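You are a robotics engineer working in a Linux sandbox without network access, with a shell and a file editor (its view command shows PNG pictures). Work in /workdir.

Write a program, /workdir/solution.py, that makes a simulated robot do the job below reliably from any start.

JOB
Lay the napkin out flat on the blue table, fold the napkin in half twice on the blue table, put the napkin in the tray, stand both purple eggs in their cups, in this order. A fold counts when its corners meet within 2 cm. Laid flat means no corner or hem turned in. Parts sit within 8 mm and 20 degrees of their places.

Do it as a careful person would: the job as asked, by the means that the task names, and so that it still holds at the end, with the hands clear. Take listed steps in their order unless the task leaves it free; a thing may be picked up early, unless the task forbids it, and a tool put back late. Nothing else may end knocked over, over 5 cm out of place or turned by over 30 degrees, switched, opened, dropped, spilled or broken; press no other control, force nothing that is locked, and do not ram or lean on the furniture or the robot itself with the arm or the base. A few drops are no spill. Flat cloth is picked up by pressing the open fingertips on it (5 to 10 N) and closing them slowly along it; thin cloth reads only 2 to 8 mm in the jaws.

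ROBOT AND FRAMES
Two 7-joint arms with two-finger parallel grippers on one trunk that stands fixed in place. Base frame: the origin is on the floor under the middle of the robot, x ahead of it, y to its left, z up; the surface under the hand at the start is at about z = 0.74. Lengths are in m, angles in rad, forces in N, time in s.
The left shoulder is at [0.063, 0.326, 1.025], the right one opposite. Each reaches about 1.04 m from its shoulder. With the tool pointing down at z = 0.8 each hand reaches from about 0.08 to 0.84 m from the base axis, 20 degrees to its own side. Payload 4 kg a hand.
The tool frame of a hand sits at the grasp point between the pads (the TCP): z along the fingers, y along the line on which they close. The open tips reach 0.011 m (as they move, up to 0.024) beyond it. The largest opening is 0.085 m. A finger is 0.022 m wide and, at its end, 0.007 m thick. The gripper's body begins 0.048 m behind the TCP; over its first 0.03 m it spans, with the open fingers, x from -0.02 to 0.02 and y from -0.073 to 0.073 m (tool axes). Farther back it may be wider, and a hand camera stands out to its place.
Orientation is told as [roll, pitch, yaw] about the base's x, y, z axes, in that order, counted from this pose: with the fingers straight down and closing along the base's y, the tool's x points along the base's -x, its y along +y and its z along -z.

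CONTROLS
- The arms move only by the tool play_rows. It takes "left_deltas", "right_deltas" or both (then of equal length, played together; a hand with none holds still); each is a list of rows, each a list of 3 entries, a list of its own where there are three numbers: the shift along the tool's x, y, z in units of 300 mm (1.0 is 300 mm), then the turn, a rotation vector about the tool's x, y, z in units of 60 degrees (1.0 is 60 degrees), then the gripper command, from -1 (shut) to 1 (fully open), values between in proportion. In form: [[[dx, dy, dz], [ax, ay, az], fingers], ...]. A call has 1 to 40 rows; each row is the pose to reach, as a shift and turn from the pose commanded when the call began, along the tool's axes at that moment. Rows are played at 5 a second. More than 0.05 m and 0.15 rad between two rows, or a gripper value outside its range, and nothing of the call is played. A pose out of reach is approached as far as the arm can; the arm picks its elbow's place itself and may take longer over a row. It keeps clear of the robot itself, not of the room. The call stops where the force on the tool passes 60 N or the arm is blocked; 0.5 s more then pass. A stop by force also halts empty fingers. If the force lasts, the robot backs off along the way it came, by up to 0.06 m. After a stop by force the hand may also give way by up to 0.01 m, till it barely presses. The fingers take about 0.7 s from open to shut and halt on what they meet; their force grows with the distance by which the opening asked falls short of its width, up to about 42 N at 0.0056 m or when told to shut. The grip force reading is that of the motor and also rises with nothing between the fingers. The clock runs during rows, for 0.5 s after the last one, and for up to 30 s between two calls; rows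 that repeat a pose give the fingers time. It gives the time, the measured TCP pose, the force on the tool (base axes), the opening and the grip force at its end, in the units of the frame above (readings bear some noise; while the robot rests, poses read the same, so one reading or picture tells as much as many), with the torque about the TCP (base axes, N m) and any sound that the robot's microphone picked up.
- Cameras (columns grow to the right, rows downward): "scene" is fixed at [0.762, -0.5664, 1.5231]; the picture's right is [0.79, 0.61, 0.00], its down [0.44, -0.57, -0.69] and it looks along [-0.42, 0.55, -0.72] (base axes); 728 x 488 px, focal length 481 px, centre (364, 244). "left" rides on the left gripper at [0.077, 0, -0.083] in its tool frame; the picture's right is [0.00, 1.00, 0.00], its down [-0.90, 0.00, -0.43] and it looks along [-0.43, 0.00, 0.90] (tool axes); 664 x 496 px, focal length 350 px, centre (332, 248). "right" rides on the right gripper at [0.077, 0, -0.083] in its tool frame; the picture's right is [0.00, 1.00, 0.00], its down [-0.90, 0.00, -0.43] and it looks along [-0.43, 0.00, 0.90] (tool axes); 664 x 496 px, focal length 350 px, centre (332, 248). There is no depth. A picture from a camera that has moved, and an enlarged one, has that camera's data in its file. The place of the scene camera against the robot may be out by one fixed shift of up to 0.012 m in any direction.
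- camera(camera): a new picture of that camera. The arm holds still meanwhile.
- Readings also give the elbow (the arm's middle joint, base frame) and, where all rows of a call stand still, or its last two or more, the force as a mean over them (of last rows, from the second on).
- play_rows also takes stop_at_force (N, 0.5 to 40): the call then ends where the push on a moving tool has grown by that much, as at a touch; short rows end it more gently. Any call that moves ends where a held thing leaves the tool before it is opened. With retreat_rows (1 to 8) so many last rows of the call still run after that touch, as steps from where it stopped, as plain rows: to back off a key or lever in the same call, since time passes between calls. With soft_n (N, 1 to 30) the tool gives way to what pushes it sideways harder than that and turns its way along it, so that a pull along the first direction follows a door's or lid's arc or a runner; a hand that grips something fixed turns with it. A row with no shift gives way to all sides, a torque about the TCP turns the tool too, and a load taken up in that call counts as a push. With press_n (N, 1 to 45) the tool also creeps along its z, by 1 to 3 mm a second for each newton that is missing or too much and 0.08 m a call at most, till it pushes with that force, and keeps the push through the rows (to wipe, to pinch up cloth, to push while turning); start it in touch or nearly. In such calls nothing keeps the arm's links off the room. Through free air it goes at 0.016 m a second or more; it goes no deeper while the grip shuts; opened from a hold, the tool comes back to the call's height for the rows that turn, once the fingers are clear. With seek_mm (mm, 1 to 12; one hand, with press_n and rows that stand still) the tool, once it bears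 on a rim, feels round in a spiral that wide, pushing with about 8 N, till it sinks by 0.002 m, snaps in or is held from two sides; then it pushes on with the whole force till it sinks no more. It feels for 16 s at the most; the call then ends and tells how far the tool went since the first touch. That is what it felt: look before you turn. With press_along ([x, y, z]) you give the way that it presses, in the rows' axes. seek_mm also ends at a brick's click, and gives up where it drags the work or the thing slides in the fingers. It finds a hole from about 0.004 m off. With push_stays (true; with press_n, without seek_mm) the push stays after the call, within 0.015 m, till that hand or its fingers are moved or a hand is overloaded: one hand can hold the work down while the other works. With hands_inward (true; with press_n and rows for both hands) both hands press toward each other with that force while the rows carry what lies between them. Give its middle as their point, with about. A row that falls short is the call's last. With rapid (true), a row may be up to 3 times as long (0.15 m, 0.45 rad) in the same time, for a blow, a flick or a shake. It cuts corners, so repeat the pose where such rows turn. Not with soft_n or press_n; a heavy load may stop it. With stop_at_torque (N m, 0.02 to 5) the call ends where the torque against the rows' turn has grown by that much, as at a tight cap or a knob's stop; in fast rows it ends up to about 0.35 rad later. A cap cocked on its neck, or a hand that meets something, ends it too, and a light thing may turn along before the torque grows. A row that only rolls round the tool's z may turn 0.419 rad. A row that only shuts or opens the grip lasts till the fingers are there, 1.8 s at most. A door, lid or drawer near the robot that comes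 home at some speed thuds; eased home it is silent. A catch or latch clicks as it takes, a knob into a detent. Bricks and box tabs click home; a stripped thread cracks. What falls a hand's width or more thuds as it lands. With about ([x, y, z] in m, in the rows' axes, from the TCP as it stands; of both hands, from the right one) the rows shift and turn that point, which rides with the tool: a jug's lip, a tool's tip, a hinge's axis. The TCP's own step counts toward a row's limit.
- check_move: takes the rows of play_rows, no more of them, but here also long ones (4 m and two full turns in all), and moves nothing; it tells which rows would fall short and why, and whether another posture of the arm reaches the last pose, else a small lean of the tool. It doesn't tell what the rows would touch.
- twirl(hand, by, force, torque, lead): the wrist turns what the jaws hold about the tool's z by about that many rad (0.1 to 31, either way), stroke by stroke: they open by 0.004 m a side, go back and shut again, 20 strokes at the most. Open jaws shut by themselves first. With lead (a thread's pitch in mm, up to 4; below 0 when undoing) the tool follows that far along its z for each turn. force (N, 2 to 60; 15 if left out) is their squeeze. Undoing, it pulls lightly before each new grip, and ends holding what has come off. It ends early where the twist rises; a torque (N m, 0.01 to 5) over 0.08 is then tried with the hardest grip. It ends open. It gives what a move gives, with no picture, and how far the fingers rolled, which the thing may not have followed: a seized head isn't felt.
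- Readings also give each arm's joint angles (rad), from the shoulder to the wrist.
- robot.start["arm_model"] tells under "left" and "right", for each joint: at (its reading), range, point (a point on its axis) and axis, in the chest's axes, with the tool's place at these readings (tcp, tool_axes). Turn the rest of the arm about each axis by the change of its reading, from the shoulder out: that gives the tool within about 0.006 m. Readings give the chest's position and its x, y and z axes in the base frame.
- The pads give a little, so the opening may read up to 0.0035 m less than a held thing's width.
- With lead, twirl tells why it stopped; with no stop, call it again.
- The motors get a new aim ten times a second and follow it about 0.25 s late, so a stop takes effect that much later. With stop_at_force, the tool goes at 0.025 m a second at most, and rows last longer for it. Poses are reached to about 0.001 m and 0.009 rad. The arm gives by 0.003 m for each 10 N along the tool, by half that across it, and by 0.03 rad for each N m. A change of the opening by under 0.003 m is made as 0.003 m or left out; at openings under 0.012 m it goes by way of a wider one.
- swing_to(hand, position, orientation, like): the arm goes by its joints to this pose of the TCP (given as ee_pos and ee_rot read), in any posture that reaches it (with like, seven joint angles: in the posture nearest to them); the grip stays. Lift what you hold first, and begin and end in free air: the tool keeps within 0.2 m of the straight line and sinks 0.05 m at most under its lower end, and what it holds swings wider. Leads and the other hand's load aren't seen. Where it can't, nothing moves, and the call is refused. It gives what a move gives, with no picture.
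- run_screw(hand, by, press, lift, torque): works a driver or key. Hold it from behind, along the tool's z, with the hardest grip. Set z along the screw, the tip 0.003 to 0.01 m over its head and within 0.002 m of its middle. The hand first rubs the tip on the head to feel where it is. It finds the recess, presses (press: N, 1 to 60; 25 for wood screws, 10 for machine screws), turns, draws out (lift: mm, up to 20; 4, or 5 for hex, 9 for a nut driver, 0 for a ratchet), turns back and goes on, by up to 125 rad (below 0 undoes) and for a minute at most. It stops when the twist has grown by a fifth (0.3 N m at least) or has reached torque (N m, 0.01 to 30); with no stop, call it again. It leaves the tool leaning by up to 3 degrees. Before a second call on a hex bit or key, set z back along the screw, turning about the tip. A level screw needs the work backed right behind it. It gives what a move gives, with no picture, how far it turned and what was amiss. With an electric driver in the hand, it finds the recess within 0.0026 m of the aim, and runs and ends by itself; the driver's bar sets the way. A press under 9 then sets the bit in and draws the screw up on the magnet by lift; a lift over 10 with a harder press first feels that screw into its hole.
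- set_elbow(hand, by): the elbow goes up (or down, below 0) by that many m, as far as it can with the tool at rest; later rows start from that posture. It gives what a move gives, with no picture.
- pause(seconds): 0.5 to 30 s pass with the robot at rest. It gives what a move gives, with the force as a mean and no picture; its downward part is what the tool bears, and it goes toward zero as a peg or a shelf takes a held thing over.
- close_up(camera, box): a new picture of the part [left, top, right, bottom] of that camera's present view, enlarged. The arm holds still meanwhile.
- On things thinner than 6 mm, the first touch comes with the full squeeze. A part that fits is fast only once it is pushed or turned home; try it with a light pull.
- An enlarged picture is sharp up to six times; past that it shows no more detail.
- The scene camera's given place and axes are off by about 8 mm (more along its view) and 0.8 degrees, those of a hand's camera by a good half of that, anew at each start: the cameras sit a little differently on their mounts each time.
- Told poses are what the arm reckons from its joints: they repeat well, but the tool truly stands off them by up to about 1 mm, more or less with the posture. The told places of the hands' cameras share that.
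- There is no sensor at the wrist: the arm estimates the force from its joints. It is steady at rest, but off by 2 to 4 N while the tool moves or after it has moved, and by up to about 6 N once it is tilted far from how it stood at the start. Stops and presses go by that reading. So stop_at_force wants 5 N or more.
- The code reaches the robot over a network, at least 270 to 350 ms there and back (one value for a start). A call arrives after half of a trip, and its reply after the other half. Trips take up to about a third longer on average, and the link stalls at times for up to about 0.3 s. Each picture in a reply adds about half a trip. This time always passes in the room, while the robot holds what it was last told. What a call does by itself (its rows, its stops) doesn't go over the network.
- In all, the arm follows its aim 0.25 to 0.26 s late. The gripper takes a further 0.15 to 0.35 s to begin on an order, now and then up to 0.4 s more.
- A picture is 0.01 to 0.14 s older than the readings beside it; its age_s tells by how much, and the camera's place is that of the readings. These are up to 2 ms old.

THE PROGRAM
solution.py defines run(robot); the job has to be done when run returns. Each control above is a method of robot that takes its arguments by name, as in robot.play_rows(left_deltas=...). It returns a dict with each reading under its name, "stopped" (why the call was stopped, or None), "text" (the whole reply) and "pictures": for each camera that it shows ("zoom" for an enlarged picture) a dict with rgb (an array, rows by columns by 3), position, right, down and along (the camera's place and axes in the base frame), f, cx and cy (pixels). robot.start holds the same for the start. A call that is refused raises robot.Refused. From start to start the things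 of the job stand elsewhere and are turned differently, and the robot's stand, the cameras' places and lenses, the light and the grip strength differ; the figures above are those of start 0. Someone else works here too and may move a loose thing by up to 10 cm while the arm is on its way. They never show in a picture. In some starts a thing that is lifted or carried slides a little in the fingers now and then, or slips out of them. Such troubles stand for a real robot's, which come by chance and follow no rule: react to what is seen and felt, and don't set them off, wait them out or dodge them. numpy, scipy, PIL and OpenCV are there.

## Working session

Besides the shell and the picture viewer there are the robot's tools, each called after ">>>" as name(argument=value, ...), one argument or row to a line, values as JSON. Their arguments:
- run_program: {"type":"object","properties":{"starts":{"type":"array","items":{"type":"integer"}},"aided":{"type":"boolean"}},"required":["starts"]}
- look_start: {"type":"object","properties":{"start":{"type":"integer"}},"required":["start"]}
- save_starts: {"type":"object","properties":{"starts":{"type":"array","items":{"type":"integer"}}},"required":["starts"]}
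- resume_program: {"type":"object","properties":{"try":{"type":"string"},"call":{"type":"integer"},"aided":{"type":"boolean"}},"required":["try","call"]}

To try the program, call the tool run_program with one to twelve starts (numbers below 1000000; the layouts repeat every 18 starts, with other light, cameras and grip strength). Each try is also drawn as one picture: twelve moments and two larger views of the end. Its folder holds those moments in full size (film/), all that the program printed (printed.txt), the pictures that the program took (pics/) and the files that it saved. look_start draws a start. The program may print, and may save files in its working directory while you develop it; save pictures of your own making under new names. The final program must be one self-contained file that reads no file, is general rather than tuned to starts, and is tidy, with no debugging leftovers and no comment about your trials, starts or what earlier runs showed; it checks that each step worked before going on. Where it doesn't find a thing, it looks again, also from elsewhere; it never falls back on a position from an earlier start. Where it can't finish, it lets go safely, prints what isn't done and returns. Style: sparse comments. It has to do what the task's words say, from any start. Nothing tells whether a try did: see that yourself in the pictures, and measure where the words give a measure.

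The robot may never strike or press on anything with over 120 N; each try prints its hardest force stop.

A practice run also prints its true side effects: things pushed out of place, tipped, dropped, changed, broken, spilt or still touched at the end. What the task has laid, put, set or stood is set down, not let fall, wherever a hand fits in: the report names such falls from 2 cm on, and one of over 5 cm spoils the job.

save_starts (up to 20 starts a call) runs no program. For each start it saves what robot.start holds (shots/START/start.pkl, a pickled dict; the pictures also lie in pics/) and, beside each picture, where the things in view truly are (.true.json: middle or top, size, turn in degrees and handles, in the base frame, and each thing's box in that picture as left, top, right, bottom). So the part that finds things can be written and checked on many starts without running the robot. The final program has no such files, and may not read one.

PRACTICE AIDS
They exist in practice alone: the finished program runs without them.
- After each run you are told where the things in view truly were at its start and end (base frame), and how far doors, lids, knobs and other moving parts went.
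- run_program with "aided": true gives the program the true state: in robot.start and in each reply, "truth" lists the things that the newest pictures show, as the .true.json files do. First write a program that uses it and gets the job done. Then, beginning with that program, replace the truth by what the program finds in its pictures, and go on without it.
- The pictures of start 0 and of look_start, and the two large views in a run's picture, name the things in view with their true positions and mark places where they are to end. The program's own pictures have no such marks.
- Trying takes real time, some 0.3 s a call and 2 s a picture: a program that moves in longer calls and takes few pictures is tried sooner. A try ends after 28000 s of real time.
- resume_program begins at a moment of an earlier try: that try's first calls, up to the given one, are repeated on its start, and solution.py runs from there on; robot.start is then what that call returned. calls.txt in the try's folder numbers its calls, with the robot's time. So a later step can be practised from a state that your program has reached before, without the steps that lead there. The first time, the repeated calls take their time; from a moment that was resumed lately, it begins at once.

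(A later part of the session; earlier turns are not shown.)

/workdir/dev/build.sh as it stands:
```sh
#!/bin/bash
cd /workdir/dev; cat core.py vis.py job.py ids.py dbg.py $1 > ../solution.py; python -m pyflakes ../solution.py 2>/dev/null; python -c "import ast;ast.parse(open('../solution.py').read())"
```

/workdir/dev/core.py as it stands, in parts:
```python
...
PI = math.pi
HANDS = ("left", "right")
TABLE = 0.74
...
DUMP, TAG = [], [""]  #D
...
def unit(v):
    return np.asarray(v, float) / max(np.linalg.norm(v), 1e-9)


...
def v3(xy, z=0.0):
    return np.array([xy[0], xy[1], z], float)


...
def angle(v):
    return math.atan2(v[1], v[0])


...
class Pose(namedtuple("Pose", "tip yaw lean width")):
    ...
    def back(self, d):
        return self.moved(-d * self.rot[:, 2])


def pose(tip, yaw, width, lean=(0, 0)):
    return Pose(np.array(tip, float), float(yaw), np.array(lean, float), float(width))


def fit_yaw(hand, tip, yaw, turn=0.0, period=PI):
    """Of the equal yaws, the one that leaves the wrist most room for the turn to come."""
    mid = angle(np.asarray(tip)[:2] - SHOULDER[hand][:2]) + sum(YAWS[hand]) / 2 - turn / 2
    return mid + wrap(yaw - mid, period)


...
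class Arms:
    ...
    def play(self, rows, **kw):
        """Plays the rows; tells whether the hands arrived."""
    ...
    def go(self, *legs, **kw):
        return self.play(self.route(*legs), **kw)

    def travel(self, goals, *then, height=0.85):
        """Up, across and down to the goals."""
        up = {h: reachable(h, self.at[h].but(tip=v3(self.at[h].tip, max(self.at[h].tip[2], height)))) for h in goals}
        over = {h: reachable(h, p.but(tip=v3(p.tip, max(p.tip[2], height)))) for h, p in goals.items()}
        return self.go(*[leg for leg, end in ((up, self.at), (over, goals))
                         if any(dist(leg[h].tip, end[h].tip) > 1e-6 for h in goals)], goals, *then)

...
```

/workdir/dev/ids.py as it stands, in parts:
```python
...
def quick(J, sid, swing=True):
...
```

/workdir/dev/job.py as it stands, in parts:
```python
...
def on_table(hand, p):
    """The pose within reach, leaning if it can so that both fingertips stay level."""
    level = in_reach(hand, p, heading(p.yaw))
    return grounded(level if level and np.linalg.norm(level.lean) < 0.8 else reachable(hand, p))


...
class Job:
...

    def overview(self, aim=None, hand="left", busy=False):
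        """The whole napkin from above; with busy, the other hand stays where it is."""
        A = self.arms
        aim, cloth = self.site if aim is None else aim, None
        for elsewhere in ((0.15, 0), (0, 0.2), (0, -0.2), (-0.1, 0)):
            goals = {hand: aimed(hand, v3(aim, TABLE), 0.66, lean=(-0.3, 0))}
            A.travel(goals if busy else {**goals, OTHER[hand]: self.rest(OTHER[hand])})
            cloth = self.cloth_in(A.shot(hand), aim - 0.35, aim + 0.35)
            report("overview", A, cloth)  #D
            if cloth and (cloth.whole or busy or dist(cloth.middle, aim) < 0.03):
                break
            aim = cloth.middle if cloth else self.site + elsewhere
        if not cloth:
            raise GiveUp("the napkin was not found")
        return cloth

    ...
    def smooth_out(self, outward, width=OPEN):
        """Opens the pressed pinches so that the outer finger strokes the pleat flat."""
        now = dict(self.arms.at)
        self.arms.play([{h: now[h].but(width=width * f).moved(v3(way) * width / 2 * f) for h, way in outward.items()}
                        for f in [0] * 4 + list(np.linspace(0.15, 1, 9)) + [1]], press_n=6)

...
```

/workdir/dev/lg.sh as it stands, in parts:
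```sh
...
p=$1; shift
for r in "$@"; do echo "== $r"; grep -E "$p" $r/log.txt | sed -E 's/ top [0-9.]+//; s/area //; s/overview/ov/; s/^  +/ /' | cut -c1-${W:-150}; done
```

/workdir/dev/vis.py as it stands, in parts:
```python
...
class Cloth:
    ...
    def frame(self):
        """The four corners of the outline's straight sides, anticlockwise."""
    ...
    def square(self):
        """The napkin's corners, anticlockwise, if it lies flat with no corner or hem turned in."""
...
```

>>> run_program(
  starts=[0,1,2,3,4,5,8,9,10,11,13,15],
  aided=true,
)

```text
start 0: the program ran to its end; ended at 119 s after 37 calls; force stops 0; side effects: none; picture: runs/034_start0/film.png
truly, at the start (base frame, m): napkin middle [0.569, 0.157, 0.756], its own corners [[0.532, 0.149, 0.741], [0.465, 0.186, 0.754], [0.565, 0.277, 0.741], [0.7, 0.075, 0.741]], 31% lying open; blue table top [0.597, 0.298, 0.74], turned 90.0 degrees; breakfast tray top [0.452, -0.18, 0.745], turned -90.0 degrees; purple egg middle [0.382, -0.395, 0.775], turned 90.0 degrees; purple egg middle [0.45, -0.395, 0.775], turned 90.0 degrees; tray middle [0.452, -0.18, 0.75], turned -90.0 degrees; double egg cup middle [0.575, -0.18, 0.76], turned 90.0 degrees; drying stand middle [0.416, -0.395, 0.747], turned 180.0 degrees; green iced cake middle [0.417, 0.5, 0.752], turned -175.0 degrees
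truly, at the end (base frame, m): napkin middle [0.484, 0.179, 0.741], its own corners [[0.318, -0.011, 0.741], [0.299, 0.344, 0.742], [0.645, 0.36, 0.741], [0.647, 0.024, 0.741]], 96% lying open; blue table top [0.597, 0.298, 0.74], turned 90.0 degrees; breakfast tray top [0.452, -0.18, 0.745], turned -90.0 degrees; purple egg middle [0.382, -0.395, 0.775], turned 90.0 degrees; purple egg middle [0.45, -0.395, 0.775], turned 90.0 degrees; tray middle [0.452, -0.18, 0.75], turned -90.0 degrees; double egg cup middle [0.575, -0.18, 0.76], turned 90.0 degrees; drying stand middle [0.416, -0.395, 0.747], turned 180.0 degrees
truly, parts that move: pink cake box right side turns from 90 (shut) to 0 (open) degrees: 0 at the start, 0 to 0 on the way, 0 at the end; pink cake box right back ear turns from 90 (shut) to 0 (open) degrees: 0 at the start, 0 to 0 on the way, 0 at the end; pink cake box right lid wing turns from 90 (shut) to 0 (open) degrees: 0 at the start, 0 to 0 on the way, 0 at the end; pink cake box right front ear turns from 90 (shut) to 0 (open) degrees: -0 at the start, -0 to -0 on the way, -0 at the end; pink cake box back wall turns from 90 (shut) to 0 (open) degrees: -0 at the start, -0 to -0 on the way, -0 at the end; pink cake box lid turns from 90 (shut) to 0 (open) degrees: -0 at the start, -0 to -0 on the way, -0 at the end; pink cake box front wall turns from 90 (shut) to 0 (open) degrees: -0 at the start, -0 to -0 on the way, -0 at the end; pink cake box wall top turns from 90 (shut) to 0 (open) degrees: -0 at the start, -0 to -0 on the way, -0 at the end

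start 1: the program ran to its end; ended at 123 s after 41 calls; force stops 0; side effects: none; picture: runs/034_start1/film.png
truly, at the start (base frame, m): napkin middle [0.592, 0.152, 0.757], its own corners [[0.576, 0.114, 0.741], [0.488, 0.175, 0.751], [0.522, 0.257, 0.741], [0.732, 0.102, 0.741]], 31% lying open; blue table top [0.597, 0.248, 0.74], turned 90.0 degrees; breakfast tray top [0.452, -0.23, 0.745], turned -90.0 degrees; purple egg middle [0.346, -0.41, 0.761], turned 173.0 degrees; purple egg middle [0.666, -0.392, 0.761], turned 59.0 degrees; tray middle [0.452, -0.23, 0.75], turned -90.0 degrees; double egg cup middle [0.575, -0.23, 0.76], turned 90.0 degrees; drying stand middle [0.487, -0.415, 0.747], turned -180.0 degrees
truly, at the end (base frame, m): napkin middle [0.505, 0.11, 0.744], its own corners [[0.374, -0.042, 0.74], [0.661, -0.033, 0.741], [0.68, 0.264, 0.755], [0.329, 0.273, 0.742]], 82% lying open; blue table top [0.597, 0.248, 0.74], turned 90.0 degrees; breakfast tray top [0.452, -0.23, 0.745], turned -90.0 degrees; purple egg middle [0.346, -0.41, 0.761], turned 173.0 degrees; purple egg middle [0.666, -0.392, 0.761], turned 59.0 degrees; tray middle [0.452, -0.23, 0.75], turned -90.0 degrees; drying stand middle [0.487, -0.415, 0.747], turned -180.0 degrees; double egg cup middle [0.575, -0.23, 0.76], turned 90.0 degrees
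truly, parts that move: pink cake box right side turns from 90 (shut) to 0 (open) degrees: 0 at the start, 0 to 0 on the way, 0 at the end; pink cake box right back ear turns from 90 (shut) to 0 (open) degrees: 0 at the start, 0 to 0 on the way, 0 at the end; pink cake box right front ear turns from 90 (shut) to 0 (open) degrees: -0 at the start, -0 to -0 on the way, -0 at the end; pink cake box right lid wing turns from 90 (shut) to 0 (open) degrees: 0 at the start, 0 to 0 on the way, 0 at the end; pink cake box back wall turns from 90 (shut) to 0 (open) degrees: -0 at the start, -0 to -0 on the way, -0 at the end; pink cake box lid turns from 90 (shut) to 0 (open) degrees: -0 at the start, -0 to -0 on the way, -0 at the end; pink cake box front wall turns from 90 (shut) to 0 (open) degrees: -0 at the start, -0 to -0 on the way, -0 at the end; pink cake box lid flap turns from 90 (shut) to 0 (open) degrees: 0 at the start, 0 to 0 on the way, 0 at the end

start 2: the program ran to its end; ended at 122 s after 37 calls; force stops 0; side effects: none; picture: runs/034_start2/film.png
truly, at the start (base frame, m): napkin middle [0.42, 0.152, 0.759], its own corners [[0.364, 0.134, 0.741], [0.317, 0.146, 0.758], [0.375, 0.243, 0.741], [0.597, 0.137, 0.741]], 29% lying open; blue table top [0.547, 0.248, 0.74], turned 90.0 degrees; breakfast tray top [0.402, -0.23, 0.745], turned -90.0 degrees; purple egg middle [0.417, -0.407, 0.775], turned 88.0 degrees; purple egg middle [0.484, -0.41, 0.775], turned 88.0 degrees; double egg cup middle [0.525, -0.23, 0.76], turned 90.0 degrees; tray middle [0.402, -0.23, 0.75], turned -90.0 degrees; drying stand middle [0.451, -0.408, 0.747], turned 178.0 degrees; green iced cake middle [0.367, 0.45, 0.752], turned -175.0 degrees
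truly, at the end (base frame, m): napkin middle [0.484, 0.139, 0.742], its own corners [[0.343, -0.044, 0.741], [0.335, 0.31, 0.741], [0.647, 0.315, 0.747], [0.652, -0.03, 0.743]], 92% lying open; blue table top [0.547, 0.248, 0.74], turned 90.0 degrees; breakfast tray top [0.402, -0.23, 0.745], turned -90.0 degrees; purple egg middle [0.417, -0.407, 0.775], turned 88.0 degrees; purple egg middle [0.484, -0.41, 0.775], turned 88.0 degrees; tray middle [0.402, -0.23, 0.75], turned -90.0 degrees; double egg cup middle [0.525, -0.23, 0.76], turned 90.0 degrees; drying stand middle [0.451, -0.408, 0.747], turned 178.0 degrees
truly, parts that move: pink cake box right back ear turns from 90 (shut) to 0 (open) degrees: 0 at the start, 0 to 0 on the way, 0 at the end; pink cake box right side turns from 90 (shut) to 0 (open) degrees: 0 at the start, 0 to 0 on the way, 0 at the end; pink cake box right front ear turns from 90 (shut) to 0 (open) degrees: -0 at the start, -0 to -0 on the way, -0 at the end; pink cake box right lid wing turns from 90 (shut) to 0 (open) degrees: 0 at the start, 0 to 0 on the way, 0 at the end; pink cake box back wall turns from 90 (shut) to 0 (open) degrees: -0 at the start, -0 to -0 on the way, -0 at the end; pink cake box front wall turns from 90 (shut) to 0 (open) degrees: -0 at the start, -0 to -0 on the way, -0 at the end; pink cake box wall top turns from 90 (shut) to 0 (open) degrees: -0 at the start, -0 to -0 on the way, -0 at the end; pink cake box lid flap turns from 90 (shut) to 0 (open) degrees: 0 at the start, 0 to 0 on the way, 0 at the end

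start 3: the program ran to its end; ended at 124 s after 37 calls; force stops 0; side effects: none; picture: runs/034_start3/film.png
truly, at the start (base frame, m): napkin middle [0.646, 0.212, 0.756], its own corners [[0.609, 0.199, 0.741], [0.552, 0.261, 0.751], [0.631, 0.321, 0.741], [0.769, 0.108, 0.742]], 32% lying open; blue table top [0.697, 0.348, 0.74], turned 90.0 degrees; breakfast tray top [0.552, -0.13, 0.745], turned -90.0 degrees; purple egg middle [0.442, -0.31, 0.761], turned -150.0 degrees; purple egg middle [0.77, -0.296, 0.761], turned 133.0 degrees; tray middle [0.552, -0.13, 0.75], turned -90.0 degrees; green iced cake middle [0.517, 0.55, 0.752], turned -175.0 degrees; drying stand middle [0.587, -0.315, 0.747], turned -180.0 degrees; double egg cup middle [0.675, -0.13, 0.76], turned 90.0 degrees; pink cake box right side middle [0.55, 0.642, 0.741], turned to 0.0 degrees (shut 90.0, open 0.0); pink cake box right front ear middle [0.46, 0.642, 0.741], turned to -0.0 degrees (shut 90.0, open 0.0); pink cake box right back ear middle [0.638, 0.642, 0.741], turned to 0.0 degrees (shut 90.0, open 0.0); pink cake box right lid wing middle [0.724, 0.652, 0.741], turned to 0.0 degrees (shut 90.0, open 0.0)
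truly, at the end (base frame, m): napkin middle [0.573, 0.241, 0.741], its own corners [[0.394, 0.065, 0.741], [0.402, 0.419, 0.741], [0.742, 0.406, 0.744], [0.74, 0.073, 0.746]], 96% lying open; blue table top [0.697, 0.348, 0.74], turned 90.0 degrees; breakfast tray top [0.552, -0.13, 0.745], turned -90.0 degrees; purple egg middle [0.442, -0.31, 0.761], turned -150.0 degrees; purple egg middle [0.77, -0.296, 0.761], turned 133.0 degrees; tray middle [0.552, -0.13, 0.75], turned -90.0 degrees; drying stand middle [0.587, -0.315, 0.747], turned -180.0 degrees; double egg cup middle [0.675, -0.13, 0.76], turned 90.0 degrees
truly, parts that move: pink cake box right side turns from 90 (shut) to 0 (open) degrees: 0 at the start, 0 to 0 on the way, 0 at the end; pink cake box right front ear turns from 90 (shut) to 0 (open) degrees: -0 at the start, -0 to -0 on the way, -0 at the end; pink cake box right back ear turns from 90 (shut) to 0 (open) degrees: 0 at the start, 0 to 0 on the way, 0 at the end; pink cake box right lid wing turns from 90 (shut) to 0 (open) degrees: 0 at the start, 0 to 0 on the way, 0 at the end; pink cake box front wall turns from 90 (shut) to 0 (open) degrees: -0 at the start, -0 to -0 on the way, -0 at the end; pink cake box wall top turns from 90 (shut) to 0 (open) degrees: -0 at the start, -0 to -0 on the way, -0 at the end; pink cake box inner wall turns from 90 (shut) to 0 (open) degrees: 0 at the start, 0 to 0 on the way, 0 at the end; pink cake box lid turns from 90 (shut) to 0 (open) degrees: -0 at the start, -0 to -0 on the way, -0 at the end

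start 4: the program ran to its end; ended at 123 s after 37 calls; force stops 0; side effects: none; picture: runs/034_start4/film.png
truly, at the start (base frame, m): napkin middle [0.582, 0.204, 0.757], its own corners [[0.572, 0.151, 0.74], [0.495, 0.159, 0.745], [0.527, 0.286, 0.742], [0.756, 0.202, 0.743]], 34% lying open; blue table top [0.647, 0.248, 0.74], turned 90.0 degrees; breakfast tray top [0.502, -0.23, 0.745], turned -90.0 degrees; purple egg middle [0.715, -0.438, 0.761], turned 69.0 degrees; purple egg middle [0.542, -0.405, 0.775], turned 88.0 degrees; green iced cake middle [0.467, 0.45, 0.752], turned -175.0 degrees; drying stand middle [0.508, -0.404, 0.747], turned 178.0 degrees; pink cake box right side middle [0.5, 0.542, 0.741], turned to 0.0 degrees (shut 90.0, open 0.0)
truly, at the end (base frame, m): napkin middle [0.519, 0.129, 0.742], its own corners [[0.36, -0.055, 0.755], [0.335, 0.296, 0.741], [0.68, 0.304, 0.759], [0.691, -0.027, 0.743]], 96% lying open; blue table top [0.647, 0.248, 0.74], turned 90.0 degrees; breakfast tray top [0.502, -0.23, 0.745], turned -90.0 degrees; purple egg middle [0.715, -0.438, 0.761], turned 69.0 degrees; purple egg middle [0.542, -0.405, 0.775], turned 88.0 degrees; tray middle [0.502, -0.23, 0.75], turned -90.0 degrees; drying stand middle [0.508, -0.404, 0.747], turned 178.0 degrees; double egg cup middle [0.625, -0.23, 0.76], turned 90.0 degrees
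truly, parts that move: pink cake box right side turns from 90 (shut) to 0 (open) degrees: 0 at the start, 0 to 0 on the way, 0 at the end; pink cake box right front ear turns from 90 (shut) to 0 (open) degrees: -0 at the start, -0 to -0 on the way, -0 at the end; pink cake box right back ear turns from 90 (shut) to 0 (open) degrees: 0 at the start, 0 to 0 on the way, 0 at the end; pink cake box right lid wing turns from 90 (shut) to 0 (open) degrees: 0 at the start, 0 to 0 on the way, 0 at the end; pink cake box back wall turns from 90 (shut) to 0 (open) degrees: -0 at the start, -0 to -0 on the way, -0 at the end; pink cake box front wall turns from 90 (shut) to 0 (open) degrees: -0 at the start, -0 to -0 on the way, -0 at the end; pink cake box wall top turns from 90 (shut) to 0 (open) degrees: -0 at the start, -0 to -0 on the way, -0 at the end; pink cake box lid turns from 90 (shut) to 0 (open) degrees: -0 at the start, -0 to -0 on the way, -0 at the end

start 5: the program ran to its end; ended at 124 s after 38 calls; force stops 0; side effects: none; picture: runs/034_start5/film.png
truly, at the start (base frame, m): napkin middle [0.564, 0.33, 0.757], its own corners [[0.537, 0.293, 0.741], [0.465, 0.333, 0.766], [0.503, 0.449, 0.741], [0.707, 0.273, 0.741]], 32% lying open; blue table top [0.597, 0.348, 0.74], turned 90.0 degrees; breakfast tray top [0.452, -0.13, 0.745], turned -90.0 degrees; purple egg middle [0.4, -0.347, 0.761], turned -173.0 degrees; purple egg middle [0.607, -0.322, 0.775], turned 83.0 degrees; tray middle [0.452, -0.13, 0.75], turned -90.0 degrees; double egg cup middle [0.575, -0.13, 0.76], turned 90.0 degrees; drying stand middle [0.573, -0.318, 0.747], turned 173.0 degrees; green iced cake middle [0.417, 0.55, 0.752], turned -175.0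 degrees
truly, at the end (base frame, m): napkin middle [0.494, 0.236, 0.742], its own corners [[0.324, 0.062, 0.748], [0.343, 0.394, 0.741], [0.674, 0.409, 0.741], [0.626, 0.083, 0.742]], 92% lying open; blue table top [0.597, 0.348, 0.74], turned 90.0 degrees; breakfast tray top [0.452, -0.13, 0.745], turned -90.0 degrees; purple egg middle [0.4, -0.347, 0.761], turned -173.0 degrees; purple egg middle [0.607, -0.322, 0.775], turned 83.0 degrees; tray middle [0.452, -0.13, 0.75], turned -90.0 degrees; double egg cup middle [0.575, -0.13, 0.76], turned 90.0 degrees; drying stand middle [0.573, -0.318, 0.747], turned 173.0 degrees
truly, parts that move: pink cake box right side turns from 90 (shut) to 0 (open) degrees: 0 at the start, 0 to 0 on the way, 0 at the end; pink cake box right front ear turns from 90 (shut) to 0 (open) degrees: -0 at the start, -0 to -0 on the way, -0 at the end; pink cake box right back ear turns from 90 (shut) to 0 (open) degrees: 0 at the start, 0 to 0 on the way, 0 at the end; pink cake box right lid wing turns from 90 (shut) to 0 (open) degrees: 0 at the start, 0 to 0 on the way, 0 at the end; pink cake box front wall turns from 90 (shut) to 0 (open) degrees: -0 at the start, -0 to -0 on the way, -0 at the end; pink cake box back wall turns from 90 (shut) to 0 (open) degrees: -0 at the start, -0 to -0 on the way, -0 at the end; pink cake box wall top turns from 90 (shut) to 0 (open) degrees: -0 at the start, -0 to -0 on the way, -0 at the end; pink cake box lid turns from 90 (shut) to 0 (open) degrees: -0 at the start, -0 to -0 on the way, -0 at the end

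start 8: the program ran to its end; ended at 121 s after 36 calls; force stops 0; side effects: none; picture: runs/034_start8/film.png
truly, at the start (base frame, m): napkin middle [0.644, 0.104, 0.758], its own corners [[0.614, 0.079, 0.741], [0.556, 0.111, 0.785], [0.623, 0.203, 0.741], [0.796, 0.065, 0.741]], 34% lying open; blue table top [0.647, 0.198, 0.74], turned 90.0 degrees; breakfast tray top [0.502, -0.28, 0.745], turned -90.0 degrees; purple egg middle [0.443, -0.467, 0.775], turned 90.0 degrees; purple egg middle [0.778, -0.415, 0.761], turned 90.0 degrees; green iced cake middle [0.467, 0.4, 0.752], turned -175.0 degrees; drying stand middle [0.477, -0.467, 0.747], turned -180.0 degrees
truly, at the end (base frame, m): napkin middle [0.529, 0.09, 0.741], its own corners [[0.363, -0.08, 0.759], [0.368, 0.26, 0.742], [0.702, 0.265, 0.749], [0.697, -0.085, 0.744]], 97% lying open; blue table top [0.647, 0.198, 0.74], turned 90.0 degrees; breakfast tray top [0.502, -0.28, 0.745], turned -90.0 degrees; purple egg middle [0.443, -0.467, 0.775], turned 90.0 degrees; purple egg middle [0.778, -0.415, 0.761], turned 90.0 degrees; tray middle [0.502, -0.28, 0.75], turned -90.0 degrees; drying stand middle [0.477, -0.467, 0.747], turned -180.0 degrees; double egg cup middle [0.625, -0.28, 0.76], turned 90.0 degrees
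truly, parts that move: pink cake box right front ear turns from 90 (shut) to 0 (open) degrees: -0 at the start, -0 to -0 on the way, -0 at the end; pink cake box right side turns from 90 (shut) to 0 (open) degrees: 0 at the start, 0 to 0 on the way, 0 at the end; pink cake box right back ear turns from 90 (shut) to 0 (open) degrees: 0 at the start, 0 to 0 on the way, 0 at the end; pink cake box right lid wing turns from 90 (shut) to 0 (open) degrees: 0 at the start, 0 to 0 on the way, 0 at the end; pink cake box back wall turns from 90 (shut) to 0 (open) degrees: -0 at the start, -0 to -0 on the way, -0 at the end; pink cake box lid turns from 90 (shut) to 0 (open) degrees: -0 at the start, -0 to -0 on the way, -0 at the end; pink cake box lid flap turns from 90 (shut) to 0 (open) degrees: 0 at the start, 0 to 0 on the way, 0 at the end; pink cake box inner wall turns from 90 (shut) to 0 (open) degrees: 0 at the start, 0 to 0 on the way, 0 at the end

start 9: the program ran to its end; ended at 125 s after 37 calls; force stops 0; side effects: none; picture: runs/034_start9/film.png
truly, at the start (base frame, m): napkin middle [0.484, 0.236, 0.755], its own corners [[0.448, 0.221, 0.741], [0.393, 0.289, 0.745], [0.506, 0.329, 0.741], [0.594, 0.114, 0.741]], 32% lying open; blue table top [0.547, 0.398, 0.74], turned 90.0 degrees; breakfast tray top [0.402, -0.08, 0.745], turned -90.0 degrees; purple egg middle [0.264, -0.277, 0.761], turned 26.0 degrees; purple egg middle [0.595, -0.292, 0.761], turned 42.0 degrees; double egg cup middle [0.525, -0.08, 0.76], turned 90.0 degrees; tray middle [0.402, -0.08, 0.75], turned -90.0 degrees; drying stand middle [0.437, -0.265, 0.747], turned -180.0 degrees; green iced cake middle [0.367, 0.6, 0.752], turned -175.0 degrees
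truly, at the end (base frame, m): napkin middle [0.48, 0.288, 0.741], its own corners [[0.305, 0.108, 0.741], [0.304, 0.461, 0.741], [0.653, 0.458, 0.756], [0.646, 0.119, 0.741]], 94% lying open; blue table top [0.547, 0.398, 0.74], turned 90.0 degrees; breakfast tray top [0.402, -0.08, 0.745], turned -90.0 degrees; purple egg middle [0.264, -0.277, 0.761], turned 26.0 degrees; purple egg middle [0.595, -0.292, 0.761], turned 42.0 degrees; tray middle [0.402, -0.08, 0.75], turned -90.0 degrees; double egg cup middle [0.525, -0.08, 0.76], turned 90.0 degrees; drying stand middle [0.437, -0.265, 0.747], turned -180.0 degrees
truly, parts that move: pink cake box right back ear turns from 90 (shut) to 0 (open) degrees: 0 at the start, 0 to 0 on the way, 0 at the end; pink cake box right side turns from 90 (shut) to 0 (open) degrees: 0 at the start, 0 to 0 on the way, 0 at the end; pink cake box right lid wing turns from 90 (shut) to 0 (open) degrees: 0 at the start, 0 to 0 on the way, 0 at the end; pink cake box right front ear turns from 90 (shut) to 0 (open) degrees: -0 at the start, -0 to -0 on the way, -0 at the end; pink cake box back wall turns from 90 (shut) to 0 (open) degrees: -0 at the start, -0 to -0 on the way, -0 at the end; pink cake box lid flap turns from 90 (shut) to 0 (open) degrees: 0 at the start, 0 to 0 on the way, 0 at the end; pink cake box lid turns from 90 (shut) to 0 (open) degrees: -0 at the start, -0 to -0 on the way, -0 at the end; pink cake box front wall turns from 90 (shut) to 0 (open) degrees: -0 at the start, -0 to -0 on the way, -0 at the end

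start 10: the program ran to its end; ended at 124 s after 37 calls; force stops 0; side effects: none; picture: runs/034_start10/film.png
truly, at the start (base frame, m): napkin middle [0.544, 0.262, 0.756], its own corners [[0.505, 0.252, 0.741], [0.444, 0.294, 0.748], [0.549, 0.364, 0.741], [0.69, 0.181, 0.743]], 33% lying open; blue table top [0.547, 0.348, 0.74], turned 90.0 degrees; breakfast tray top [0.402, -0.13, 0.745], turned -90.0 degrees; purple egg middle [0.353, -0.31, 0.775], turned 70.0 degrees; purple egg middle [0.65, -0.268, 0.761], turned 25.0 degrees; double egg cup middle [0.525, -0.13, 0.76], turned 90.0 degrees; tray middle [0.402, -0.13, 0.75], turned -90.0 degrees; drying stand middle [0.385, -0.322, 0.747], turned 160.0 degrees; green iced cake middle [0.367, 0.55, 0.752], turned -175.0 degrees
truly, at the end (base frame, m): napkin middle [0.473, 0.223, 0.741], its own corners [[0.308, 0.035, 0.75], [0.293, 0.389, 0.741], [0.64, 0.404, 0.748], [0.654, 0.065, 0.741]], 97% lying open; blue table top [0.547, 0.348, 0.74], turned 90.0 degrees; breakfast tray top [0.402, -0.13, 0.745], turned -90.0 degrees; purple egg middle [0.353, -0.31, 0.775], turned 70.0 degrees; purple egg middle [0.65, -0.268, 0.761], turned 25.0 degrees; tray middle [0.402, -0.13, 0.75], turned -90.0 degrees; double egg cup middle [0.525, -0.13, 0.76], turned 90.0 degrees; drying stand middle [0.385, -0.322, 0.747], turned 160.0 degrees
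truly, parts that move: pink cake box right back ear turns from 90 (shut) to 0 (open) degrees: 0 at the start, 0 to 0 on the way, 0 at the end; pink cake box right lid wing turns from 90 (shut) to 0 (open) degrees: 0 at the start, 0 to 0 on the way, 0 at the end; pink cake box right side turns from 90 (shut) to 0 (open) degrees: 0 at the start, 0 to 0 on the way, 0 at the end; pink cake box right front ear turns from 90 (shut) to 0 (open) degrees: -0 at the start, -0 to -0 on the way, -0 at the end; pink cake box lid turns from 90 (shut) to 0 (open) degrees: -0 at the start, -0 to -0 on the way, -0 at the end; pink cake box back wall turns from 90 (shut) to 0 (open) degrees: -0 at the start, -0 to -0 on the way, -0 at the end; pink cake box lid flap turns from 90 (shut) to 0 (open) degrees: 0 at the start, 0 to 0 on the way, 0 at the end

start 11: the program ran to its end; ended at 120 s after 36 calls; force stops 0; side effects: none; picture: runs/034_start11/film.png
truly, at the start (base frame, m): napkin middle [0.651, 0.239, 0.758], its own corners [[0.611, 0.213, 0.74], [0.546, 0.241, 0.747], [0.625, 0.327, 0.741], [0.813, 0.186, 0.741]], 35% lying open; breakfast tray top [0.502, -0.18, 0.745], turned -90.0 degrees; purple egg middle [0.714, -0.316, 0.761], turned 108.0 degrees; purple egg middle [0.354, -0.361, 0.761], turned -4.0 degrees; tray middle [0.502, -0.18, 0.75], turned -90.0 degrees; double egg cup middle [0.625, -0.18, 0.76], turned 90.0 degrees; drying stand middle [0.537, -0.365, 0.747], turned -180.0 degrees; green iced cake middle [0.467, 0.5, 0.752], turned -175.0 degrees
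truly, at the end (base frame, m): napkin middle [0.523, 0.176, 0.741], its own corners [[0.354, -0.003, 0.748], [0.344, 0.347, 0.742], [0.693, 0.357, 0.744], [0.666, 0.03, 0.741]], 96% lying open; blue table top [0.647, 0.298, 0.74], turned 90.0 degrees; breakfast tray top [0.502, -0.18, 0.745], turned -90.0 degrees; purple egg middle [0.714, -0.316, 0.761], turned 108.0 degrees; purple egg middle [0.354, -0.361, 0.761], turned -4.0 degrees; tray middle [0.502, -0.18, 0.75], turned -90.0 degrees; drying stand middle [0.537, -0.365, 0.747], turned -180.0 degrees; double egg cup middle [0.625, -0.18, 0.76], turned 90.0 degrees
truly, parts that move: pink cake box right lid wing turns from 90 (shut) to 0 (open) degrees: 0 at the start, 0 to 0 on the way, 0 at the end; pink cake box right back ear turns from 90 (shut) to 0 (open) degrees: 0 at the start, 0 to 0 on the way, 0 at the end; pink cake box right side turns from 90 (shut) to 0 (open) degrees: 0 at the start, 0 to 0 on the way, 0 at the end; pink cake box lid turns from 90 (shut) to 0 (open) degrees: -0 at the start, -0 to -0 on the way, -0 at the end; pink cake box back wall turns from 90 (shut) to 0 (open) degrees: -0 at the start, -0 to -0 on the way, -0 at the end; pink cake box lid flap turns from 90 (shut) to 0 (open) degrees: 0 at the start, 0 to 0 on the way, 0 at the end; pink cake box right front ear turns from 90 (shut) to 0 (open) degrees: -0 at the start, -0 to -0 on the way, -0 at the end

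start 13: the program ran to its end; ended at 120 s after 37 calls; force stops 0; side effects: none; picture: runs/034_start13/film.png
truly, at the start (base frame, m): napkin middle [0.632, 0.196, 0.759], its own corners [[0.617, 0.162, 0.74], [0.539, 0.171, 0.757], [0.574, 0.299, 0.741], [0.743, 0.216, 0.741]], 29% lying open; blue table top [0.647, 0.298, 0.74], turned 90.0 degrees; breakfast tray top [0.502, -0.18, 0.745], turned -90.0 degrees; purple egg middle [0.402, -0.371, 0.761], turned -127.0 degrees; purple egg middle [0.586, -0.406, 0.775], turned 89.0 degrees; tray middle [0.502, -0.18, 0.75], turned -90.0 degrees; double egg cup middle [0.625, -0.18, 0.76], turned 90.0 degrees; drying stand middle [0.552, -0.405, 0.747], turned 179.0 degrees; green iced cake middle [0.467, 0.5, 0.752], turned -175.0 degrees
truly, at the end (base frame, m): napkin middle [0.533, 0.191, 0.741], its own corners [[0.37, 0.019, 0.741], [0.365, 0.36, 0.741], [0.706, 0.368, 0.741], [0.708, 0.034, 0.741]], 97% lying open; blue table top [0.647, 0.298, 0.74], turned 90.0 degrees; breakfast tray top [0.502, -0.18, 0.745], turned -90.0 degrees; purple egg middle [0.402, -0.371, 0.761], turned -127.0 degrees; purple egg middle [0.586, -0.406, 0.775], turned 89.0 degrees; tray middle [0.502, -0.18, 0.75], turned -90.0 degrees; double egg cup middle [0.625, -0.18, 0.76], turned 90.0 degrees; drying stand middle [0.552, -0.405, 0.747], turned 179.0 degrees
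truly, parts that move: pink cake box right side turns from 90 (shut) to 0 (open) degrees: 0 at the start, 0 to 0 on the way, 0 at the end; pink cake box right back ear turns from 90 (shut) to 0 (open) degrees: 0 at the start, 0 to 0 on the way, 0 at the end; pink cake box right front ear turns from 90 (shut) to 0 (open) degrees: -0 at the start, -0 to -0 on the way, -0 at the end; pink cake box right lid wing turns from 90 (shut) to 0 (open) degrees: 0 at the start, 0 to 0 on the way, 0 at the end; pink cake box back wall turns from 90 (shut) to 0 (open) degrees: -0 at the start, -0 to -0 on the way, -0 at the end; pink cake box front wall turns from 90 (shut) to 0 (open) degrees: -0 at the start, -0 to -0 on the way, -0 at the end; pink cake box lid turns from 90 (shut) to 0 (open) degrees: -0 at the start, -0 to -0 on the way, -0 at the end; pink cake box lid flap turns from 90 (shut) to 0 (open) degrees: 0 at the start, 0 to 0 on the way, 0 at the end

start 15: the program ran to its end; ended at 64 s after 25 calls; force stops 0; side effects: none; picture: runs/034_start15/film.png
truly, at the start (base frame, m): napkin middle [0.662, 0.328, 0.759], its own corners [[0.63, 0.313, 0.741], [0.563, 0.351, 0.741], [0.654, 0.423, 0.741], [0.798, 0.253, 0.741]], 28% lying open; blue table top [0.697, 0.398, 0.74], turned 90.0 degrees; breakfast tray top [0.552, -0.08, 0.745], turned -90.0 degrees; purple egg middle [0.423, -0.273, 0.761], turned 0.0 degrees; purple egg middle [0.777, -0.271, 0.761], turned 17.0 degrees; tray middle [0.552, -0.08, 0.75], turned -90.0 degrees; green iced cake middle [0.517, 0.6, 0.752], turned -175.0 degrees; double egg cup middle [0.675, -0.08, 0.76], turned 90.0 degrees; drying stand middle [0.587, -0.265, 0.747], turned -180.0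 degrees; pink cake box right front ear middle [0.46, 0.692, 0.741], turned to -0.0 degrees (shut 90.0, open 0.0); pink cake box right side middle [0.55, 0.692, 0.741], turned to 0.0 degrees (shut 90.0, open 0.0)
truly, at the end (base frame, m): napkin middle [0.662, 0.328, 0.759], its own corners [[0.63, 0.313, 0.741], [0.563, 0.351, 0.741], [0.654, 0.423, 0.741], [0.798, 0.253, 0.741]], 28% lying open; blue table top [0.697, 0.398, 0.74], turned 90.0 degrees; breakfast tray top [0.552, -0.08, 0.745], turned -90.0 degrees; purple egg middle [0.423, -0.273, 0.761], turned 0.0 degrees; purple egg middle [0.777, -0.271, 0.761], turned 17.0 degrees; tray middle [0.552, -0.08, 0.75], turned -90.0 degrees; drying stand middle [0.587, -0.265, 0.747], turned -180.0 degrees; double egg cup middle [0.675, -0.08, 0.76], turned 90.0 degrees
truly, parts that move: pink cake box right front ear turns from 90 (shut) to 0 (open) degrees: -0 at the start, -0 to -0 on the way, -0 at the end; pink cake box right side turns from 90 (shut) to 0 (open) degrees: 0 at the start, 0 to 0 on the way, 0 at the end; pink cake box right back ear turns from 90 (shut) to 0 (open) degrees: 0 at the start, 0 to 0 on the way, 0 at the end; pink cake box right lid wing turns from 90 (shut) to 0 (open) degrees: 0 at the start, 0 to 0 on the way, 0 at the end; pink cake box back wall turns from 90 (shut) to 0 (open) degrees: -0 at the start, -0 to -0 on the way, -0 at the end
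```

```bash
cd /workdir/runs; for r in $(ls -d 034_* | sort -V); do echo == $r; grep -E "CYCLE|lost|CRASH|Error|square|overview" $r/log.txt | sed -E 's/ top [0-9.]+//; s/area.*//; s/overview/ov/; s/\[0\.[0-9]+, -?0\.[0-9]+\] //g' | tail -n +2 | tr '\n' '|' | sed 's/|CYCLE/\nCY/g' | cut -c1-170; echo; done; python ../dev/dv.py 8 0.5 200 "d['pic']['position'][2]>1.2" $(ls -d 034_* | sort -V)
```

```text
== 034_start0
CYCLE fast0 w1 0.289 C C|ov 52.6 0.95 [336, 346, 347, 342] z [1, 1, 5, 1] |  square 0.9628 0.3376 [2, 3, 9, 4] 0.0082
CY fast1 w-1 0.289 C C|ov 84.2 0.96 [337, 342, 339, 350] z [1, 1, 2, 1] |  square 0.9777 0.3447 [10, 8, 4, 2] 0.0154
CY fast0 w1 0.289 - -|ov 118.2 0.96 [331, 356, 346, 336] z [1, 2, 1, 1] |  square 0.9787 0.3424 [1, 2, 14, 2] 0.0102|

== 034_start1
CYCLE fast0 w1 0.289 C C|ov 48.0 0.29 [142, 102, 71, 229] z [1, 10, 4, 2] |ov 51.0 0.29 [142, 102, 71, 229] z [1, 10, 4, 2] 
CY fast1 w-1 0.225 S -|ov 87.1 0.31 [140, 205, 293, 318] z [1, 1, 1, 6] 
CY fast0 w1 0.2319 - -|ov 122.6 0.82 [318, 287, 298, 351] z [0, 1, 15, 2] |

== 034_start2
CYCLE fast0 w1 0.225 - C|ov 56.9 0.9 [321, 350, 344, 288] z [1, 1, 1, 1] |  square 0.9336 0.3159 [7, 2, 18, 6] 0.0136
CY fast0 w-1 0.289 C C|ov 90.6 0.97 [347, 348, 342, 347] z [4, 1, 14, 1] |  square 0.9912 0.346 [4, 6, 1, 1] 0.0111
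CY fast1 w1 0.289 C C|ov 121.6 0.92 [309, 354, 312, 345] z [1, 1, 7, 3] |  square 0.9377 0.3296 [1, 2, 4, 6] 0.0084|

== 034_start3
CYCLE fast0 w1 0.289 C C|ov 54.4 0.93 [332, 344, 338, 340] z [1, 1, 1, 1] |  square 0.9456 0.3328 [3, 7, 11, 1] 0.0073
CY fast0 w-1 0.289 C C|ov 90.3 0.96 [345, 344, 338, 346] z [3, 1, 1, 2] |  square 0.9809 0.3457 [5, 4, 2, 8] 0.0136
CY fast1 w1 0.289 C S|ov 123.3 0.96 [346, 354, 340, 333] z [1, 1, 4, 6] |  square 0.9737 0.3374 [1, 4, 8, 2] 0.0064|

== 034_start4
CYCLE fast0 w1 0.225 - S|ov 55.0 0.9 [315, 341, 316, 285] z [14, 1, 1, 1] |  square 0.9161 0.3269 [0, 12, 7, 23] 0.016
CY fast1 w-1 0.289 C C|ov 87.6 0.95 [322, 339, 343, 345] z [22, 1, 9, 5] |  square 0.9696 0.3417 [8, 6, 4, 4] 0.0104
CY fast0 w1 0.289 - -|ov 122.3 0.96 [332, 352, 346, 332] z [15, 1, 19, 3] |  square 0.9709 0.3336 [1, 5, 9, 7] 0.0068|

== 034_start5
CYCLE fast0 w-1 0.215 - -|ov 57.9 0.65 [144, 193, 318, 312] z [13, 18, 1, 4] 
CY fast1 w1 0.2712 S -|ov 89.0 0.92 [312, 340, 352, 279] z [13, 7, 1, 1] |  square 0.9309 0.3074 [19, 22, 6, 4] 0.0172
CY fast0 w-1 0.289 C C|ov 123.0 0.92 [303, 333, 331, 330] z [8, 1, 1, 2] |  square 0.9435 0.3195 [14, 12, 14, 5] 0.0126|

== 034_start8
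CYCLE fast0 w1 0.225 - S|ov 53.1 0.85 [247, 300, 313, 324] z [1, 2, 0, 1] 
CY fast1 w1 0.2807 - -|ov 85.9 0.94 [319, 355, 335, 324] z [4, 2, 7, 1] |  square 0.9458 0.3275 [1, 7, 11, 11] 0.0082
CY fast0 w-1 0.289 C C|ov 120.1 0.97 [334, 340, 334, 350] z [19, 2, 9, 4] |  square 0.982 0.3456 [8, 10, 3, 5] 0.0115|

== 034_start9
CYCLE fast0 w1 0.225 - C|ov 56.8 0.92 [338, 345, 329, 290] z [2, 1, 1, 1] |  square 0.94 0.3324 [4, 9, 22, 4] 0.0155
CY fast1 w-1 0.289 C C|ov 89.1 0.97 [341, 341, 341, 348] z [2, 1, 11, 1] |  square 0.9808 0.3453 [6, 7, 3, 3] 0.0145
CY fast0 w1 0.289 C C|ov 124.0 0.94 [341, 353, 349, 339] z [1, 1, 16, 1] |  square 0.9649 0.3378 [1, 3, 2, 1] 0.0025|

== 034_start10
CYCLE fast0 w1 0.225 - S|ov 55.8 0.72 [311, 343, 227, 274] z [13, 1, 2, 4] 
CY fast0 w-1 0.289 C C|ov 90.8 0.97 [346, 342, 340, 349] z [11, 1, 14, 6] |  square 0.9888 0.3435 [5, 9, 1, 0] 0.0114
CY fast1 w1 0.289 C C|ov 123.4 0.97 [347, 354, 347, 339] z [10, 1, 8, 1] |  square 0.9882 0.3444 [2, 3, 4, 3] 0.0065|

== 034_start11
CYCLE fast0 w1 0.215 - -|ov 53.0 0.87 [333, 343, 315, 246] z [7, 1, 0, 1] 
CY fast0 w-1 0.289 C C|ov 86.7 0.95 [311, 344, 338, 316] z [20, 1, 11, 1] |  square 0.9683 0.3457 [12, 21, 3, 5] 0.0148
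CY fast1 w1 0.289 - -|ov 119.4 0.96 [314, 350, 349, 328] z [8, 2, 4, 1] |  square 0.9797 0.34 [0, 2, 20, 1] 0.0143|

== 034_start13
CYCLE fast0 w-1 0.289 S S|ov 52.9 0.39 [260, 126, 287, 310] z [1, 0, 7, 0] 
CY fast1 w1 0.2229 - -|ov 85.0 0.89 [330, 335, 292, 295] z [9, 1, 1, 1] |  square 0.9159 0.3128 [2, 14, 21, 4] 0.0143
CY fast0 w-1 0.289 C C|ov 119.0 0.97 [338, 341, 341, 334] z [1, 1, 1, 1] |  square 0.982 0.3459 [7, 8, 14, 4] 0.0121|

== 034_start15
CYCLE fast0 w1 0.215 - -|ov 32.4 0.28 [178, 77, 116, 223] z [1, 1, 1, 1] 
CY fast0 w1 0.215 - -|ov 47.2 0.28 [178, 77, 116, 223] z [1, 1, 1, 1] 
CY fast1 w1 0.215 - -|ov 63.8 0.28 [178, 77, 116, 223] z [1, 1, 1, 1] |
```

View /workdir/w/m.png

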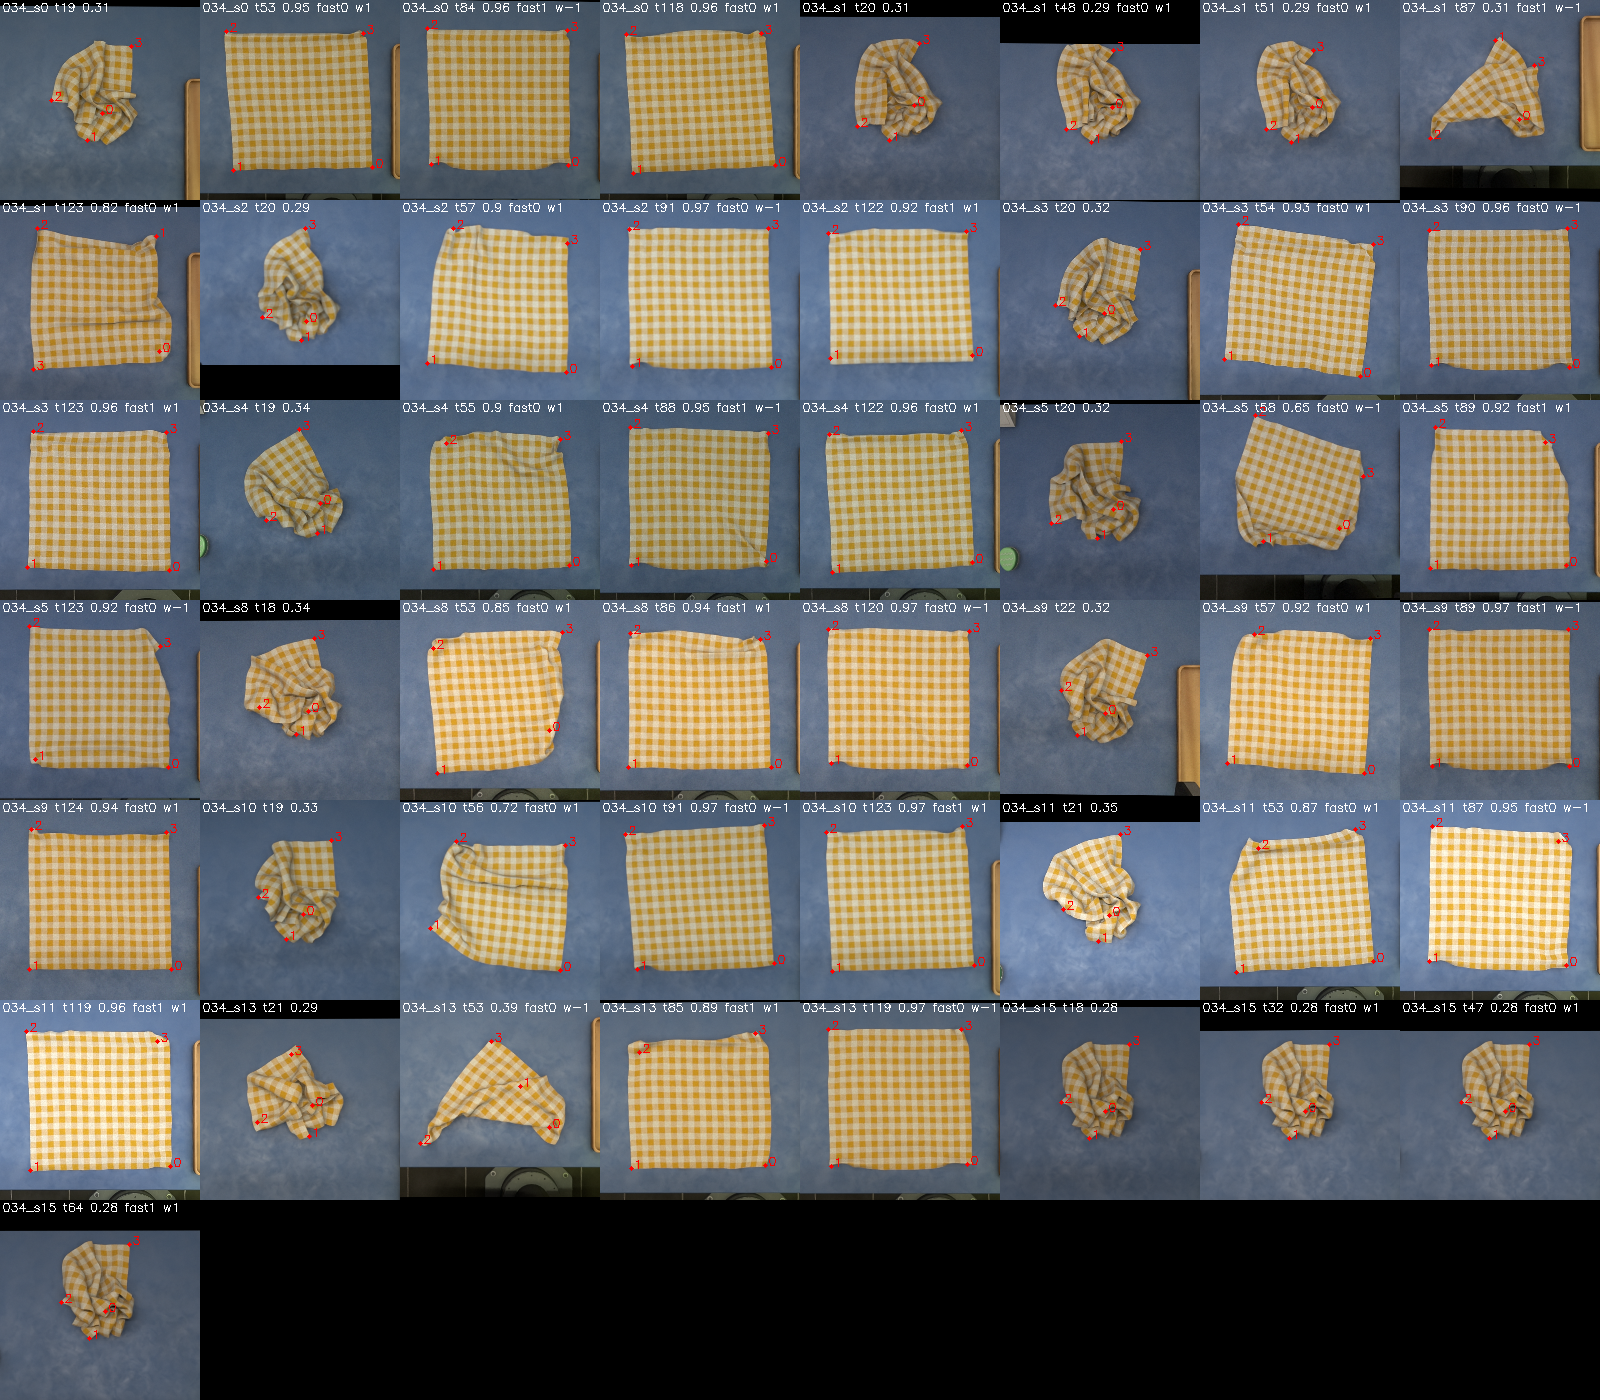

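```bash
cd /workdir/dev; cat > e18.py <<'EOF'


def main(robot):
    J = Job(robot); A = J.arms
    t = A.reply["time"]
    quick(J, SIDX, False)
    cloth = J.overview(); cloth.square()
    for mode in ("dab", "stroke"):
        f = cloth.frame()
        k = min(range(4), key=lambda i: f[i][0] - f[i][1])
        for pair in ((k, k + 1), (k - 1, k - 2)):
            P = {h: f[i % 4] for h, i in zip(HANDS, pair)}
            out = {h: unit(p - cloth.middle) for h, p in P.items()}
            def at(d, z, w=0):
                return {h: on_table(h, pose(v3(P[h] - out[h] * d, TABLE + z), fit_yaw(h, P[h], angle(out[h]) + PI / 2), w)) for h in HANDS}
            if mode == "dab":
                A.travel(at(0.05, 0.03), (at(0.022, 0.005), 0.01), height=0.8)
                A.play([dict(A.at)] * 5, press_n=6)
            else:
                A.travel(at(0.075, 0.03), (at(0.075, 0.005), 0.015), height=0.8)
                J.smooth_out(out)
            A.go({h: A.at[h].back(0.05) for h in HANDS})
        TAG[0] = mode
        cloth = J.overview(); cloth.square()
EOF
for s in 4 8; do tail -2 ../runs/034_start$s/calls.txt | cut -c1-100; done; sed 's/SIDX/4/' e18.py > x.py; ./build.sh x.py; grep -v "^ *!" ../runs/034_start15/log.txt | head -8; grep -A8 -m1 CYCLE ../runs/034_start1/log.txt
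```

```text
36 122.3 s play_rows
37 122.7 s close_up
35 120.1 s play_rows
36 120.5 s close_up
swing right 8.7 [-0.229, 0.246, -0.452, 1.611, 0.112, 1.309, -0.244] None
swing left 16.4 [-0.178, 0.257, -0.45, 1.597, 0.11, 1.316, -0.288] None
overview 18.5 0.28 top 0.804 [178, 77, 116, 223] z [1, 1, 1, 1] area 0.279  c3k1:0.96(1,-1) c1k1:0.69(-1,0) c2k0:0.42(1,1)
CYCLE fast0 w1 0.215 [0.6255, 0.3924] - [0.8051, 0.3525] -
overview 32.4 0.28 top 0.804 [178, 77, 116, 223] z [1, 1, 1, 1] area 0.278  c3k1:0.92(2,-1) c1k1:0.74(0,0) c2k0:0.59(1,2)
CYCLE fast0 w1 0.215 [0.6292, 0.3932] - [0.8058, 0.3511] -
overview 47.2 0.28 top 0.804 [178, 77, 116, 223] z [1, 1, 1, 1] area 0.278  c3k1:0.95(1,-1) c1k1:0.71(0,0) c2k0:0.61(2,2)
CYCLE fast1 w1 0.215 [0.6272, 0.3922] - [0.8061, 0.3534] -
CYCLE fast0 w1 0.289 [0.5503, 0.2613] C [0.7427, 0.1281] C
  pinch 31.6 [('left', [-0.01, 0.04], 3.28, 0.0), ('right', [-0.06, -0.56], 4.56, 0.0021)]
  pinch 40.4 [('left', [-0.01, 0.04], 3.28, 0.0)]
overview 48.0 0.29 top 0.792 [142, 102, 71, 229] z [1, 10, 4, 2] area 0.291 CUT c2k0:0.97(-1,-1) c3k1:0.44(0,-2) c1k1:0.30(2,1)
overview 51.0 0.29 top 0.792 [142, 102, 71, 229] z [1, 10, 4, 2] area 0.295  c2k0:0.96(-2,-1) c3k1:0.53(0,-3) c1k1:0.42(0,1)
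CYCLE fast1 w-1 0.225 [0.549, 0.2312] S [0.5899, 0.0455] -
  pinch 66.8 [('left', [-0.0, 0.04], 3.29, 0.0021), ('right', [-0.01, -0.04], 6.25, 0.0023)]
  laid 81.0 -1 0.225 True
overview 87.1 0.31 top 0.782 [140, 205, 293, 318] z [1, 1, 1, 6] area 0.310 
```

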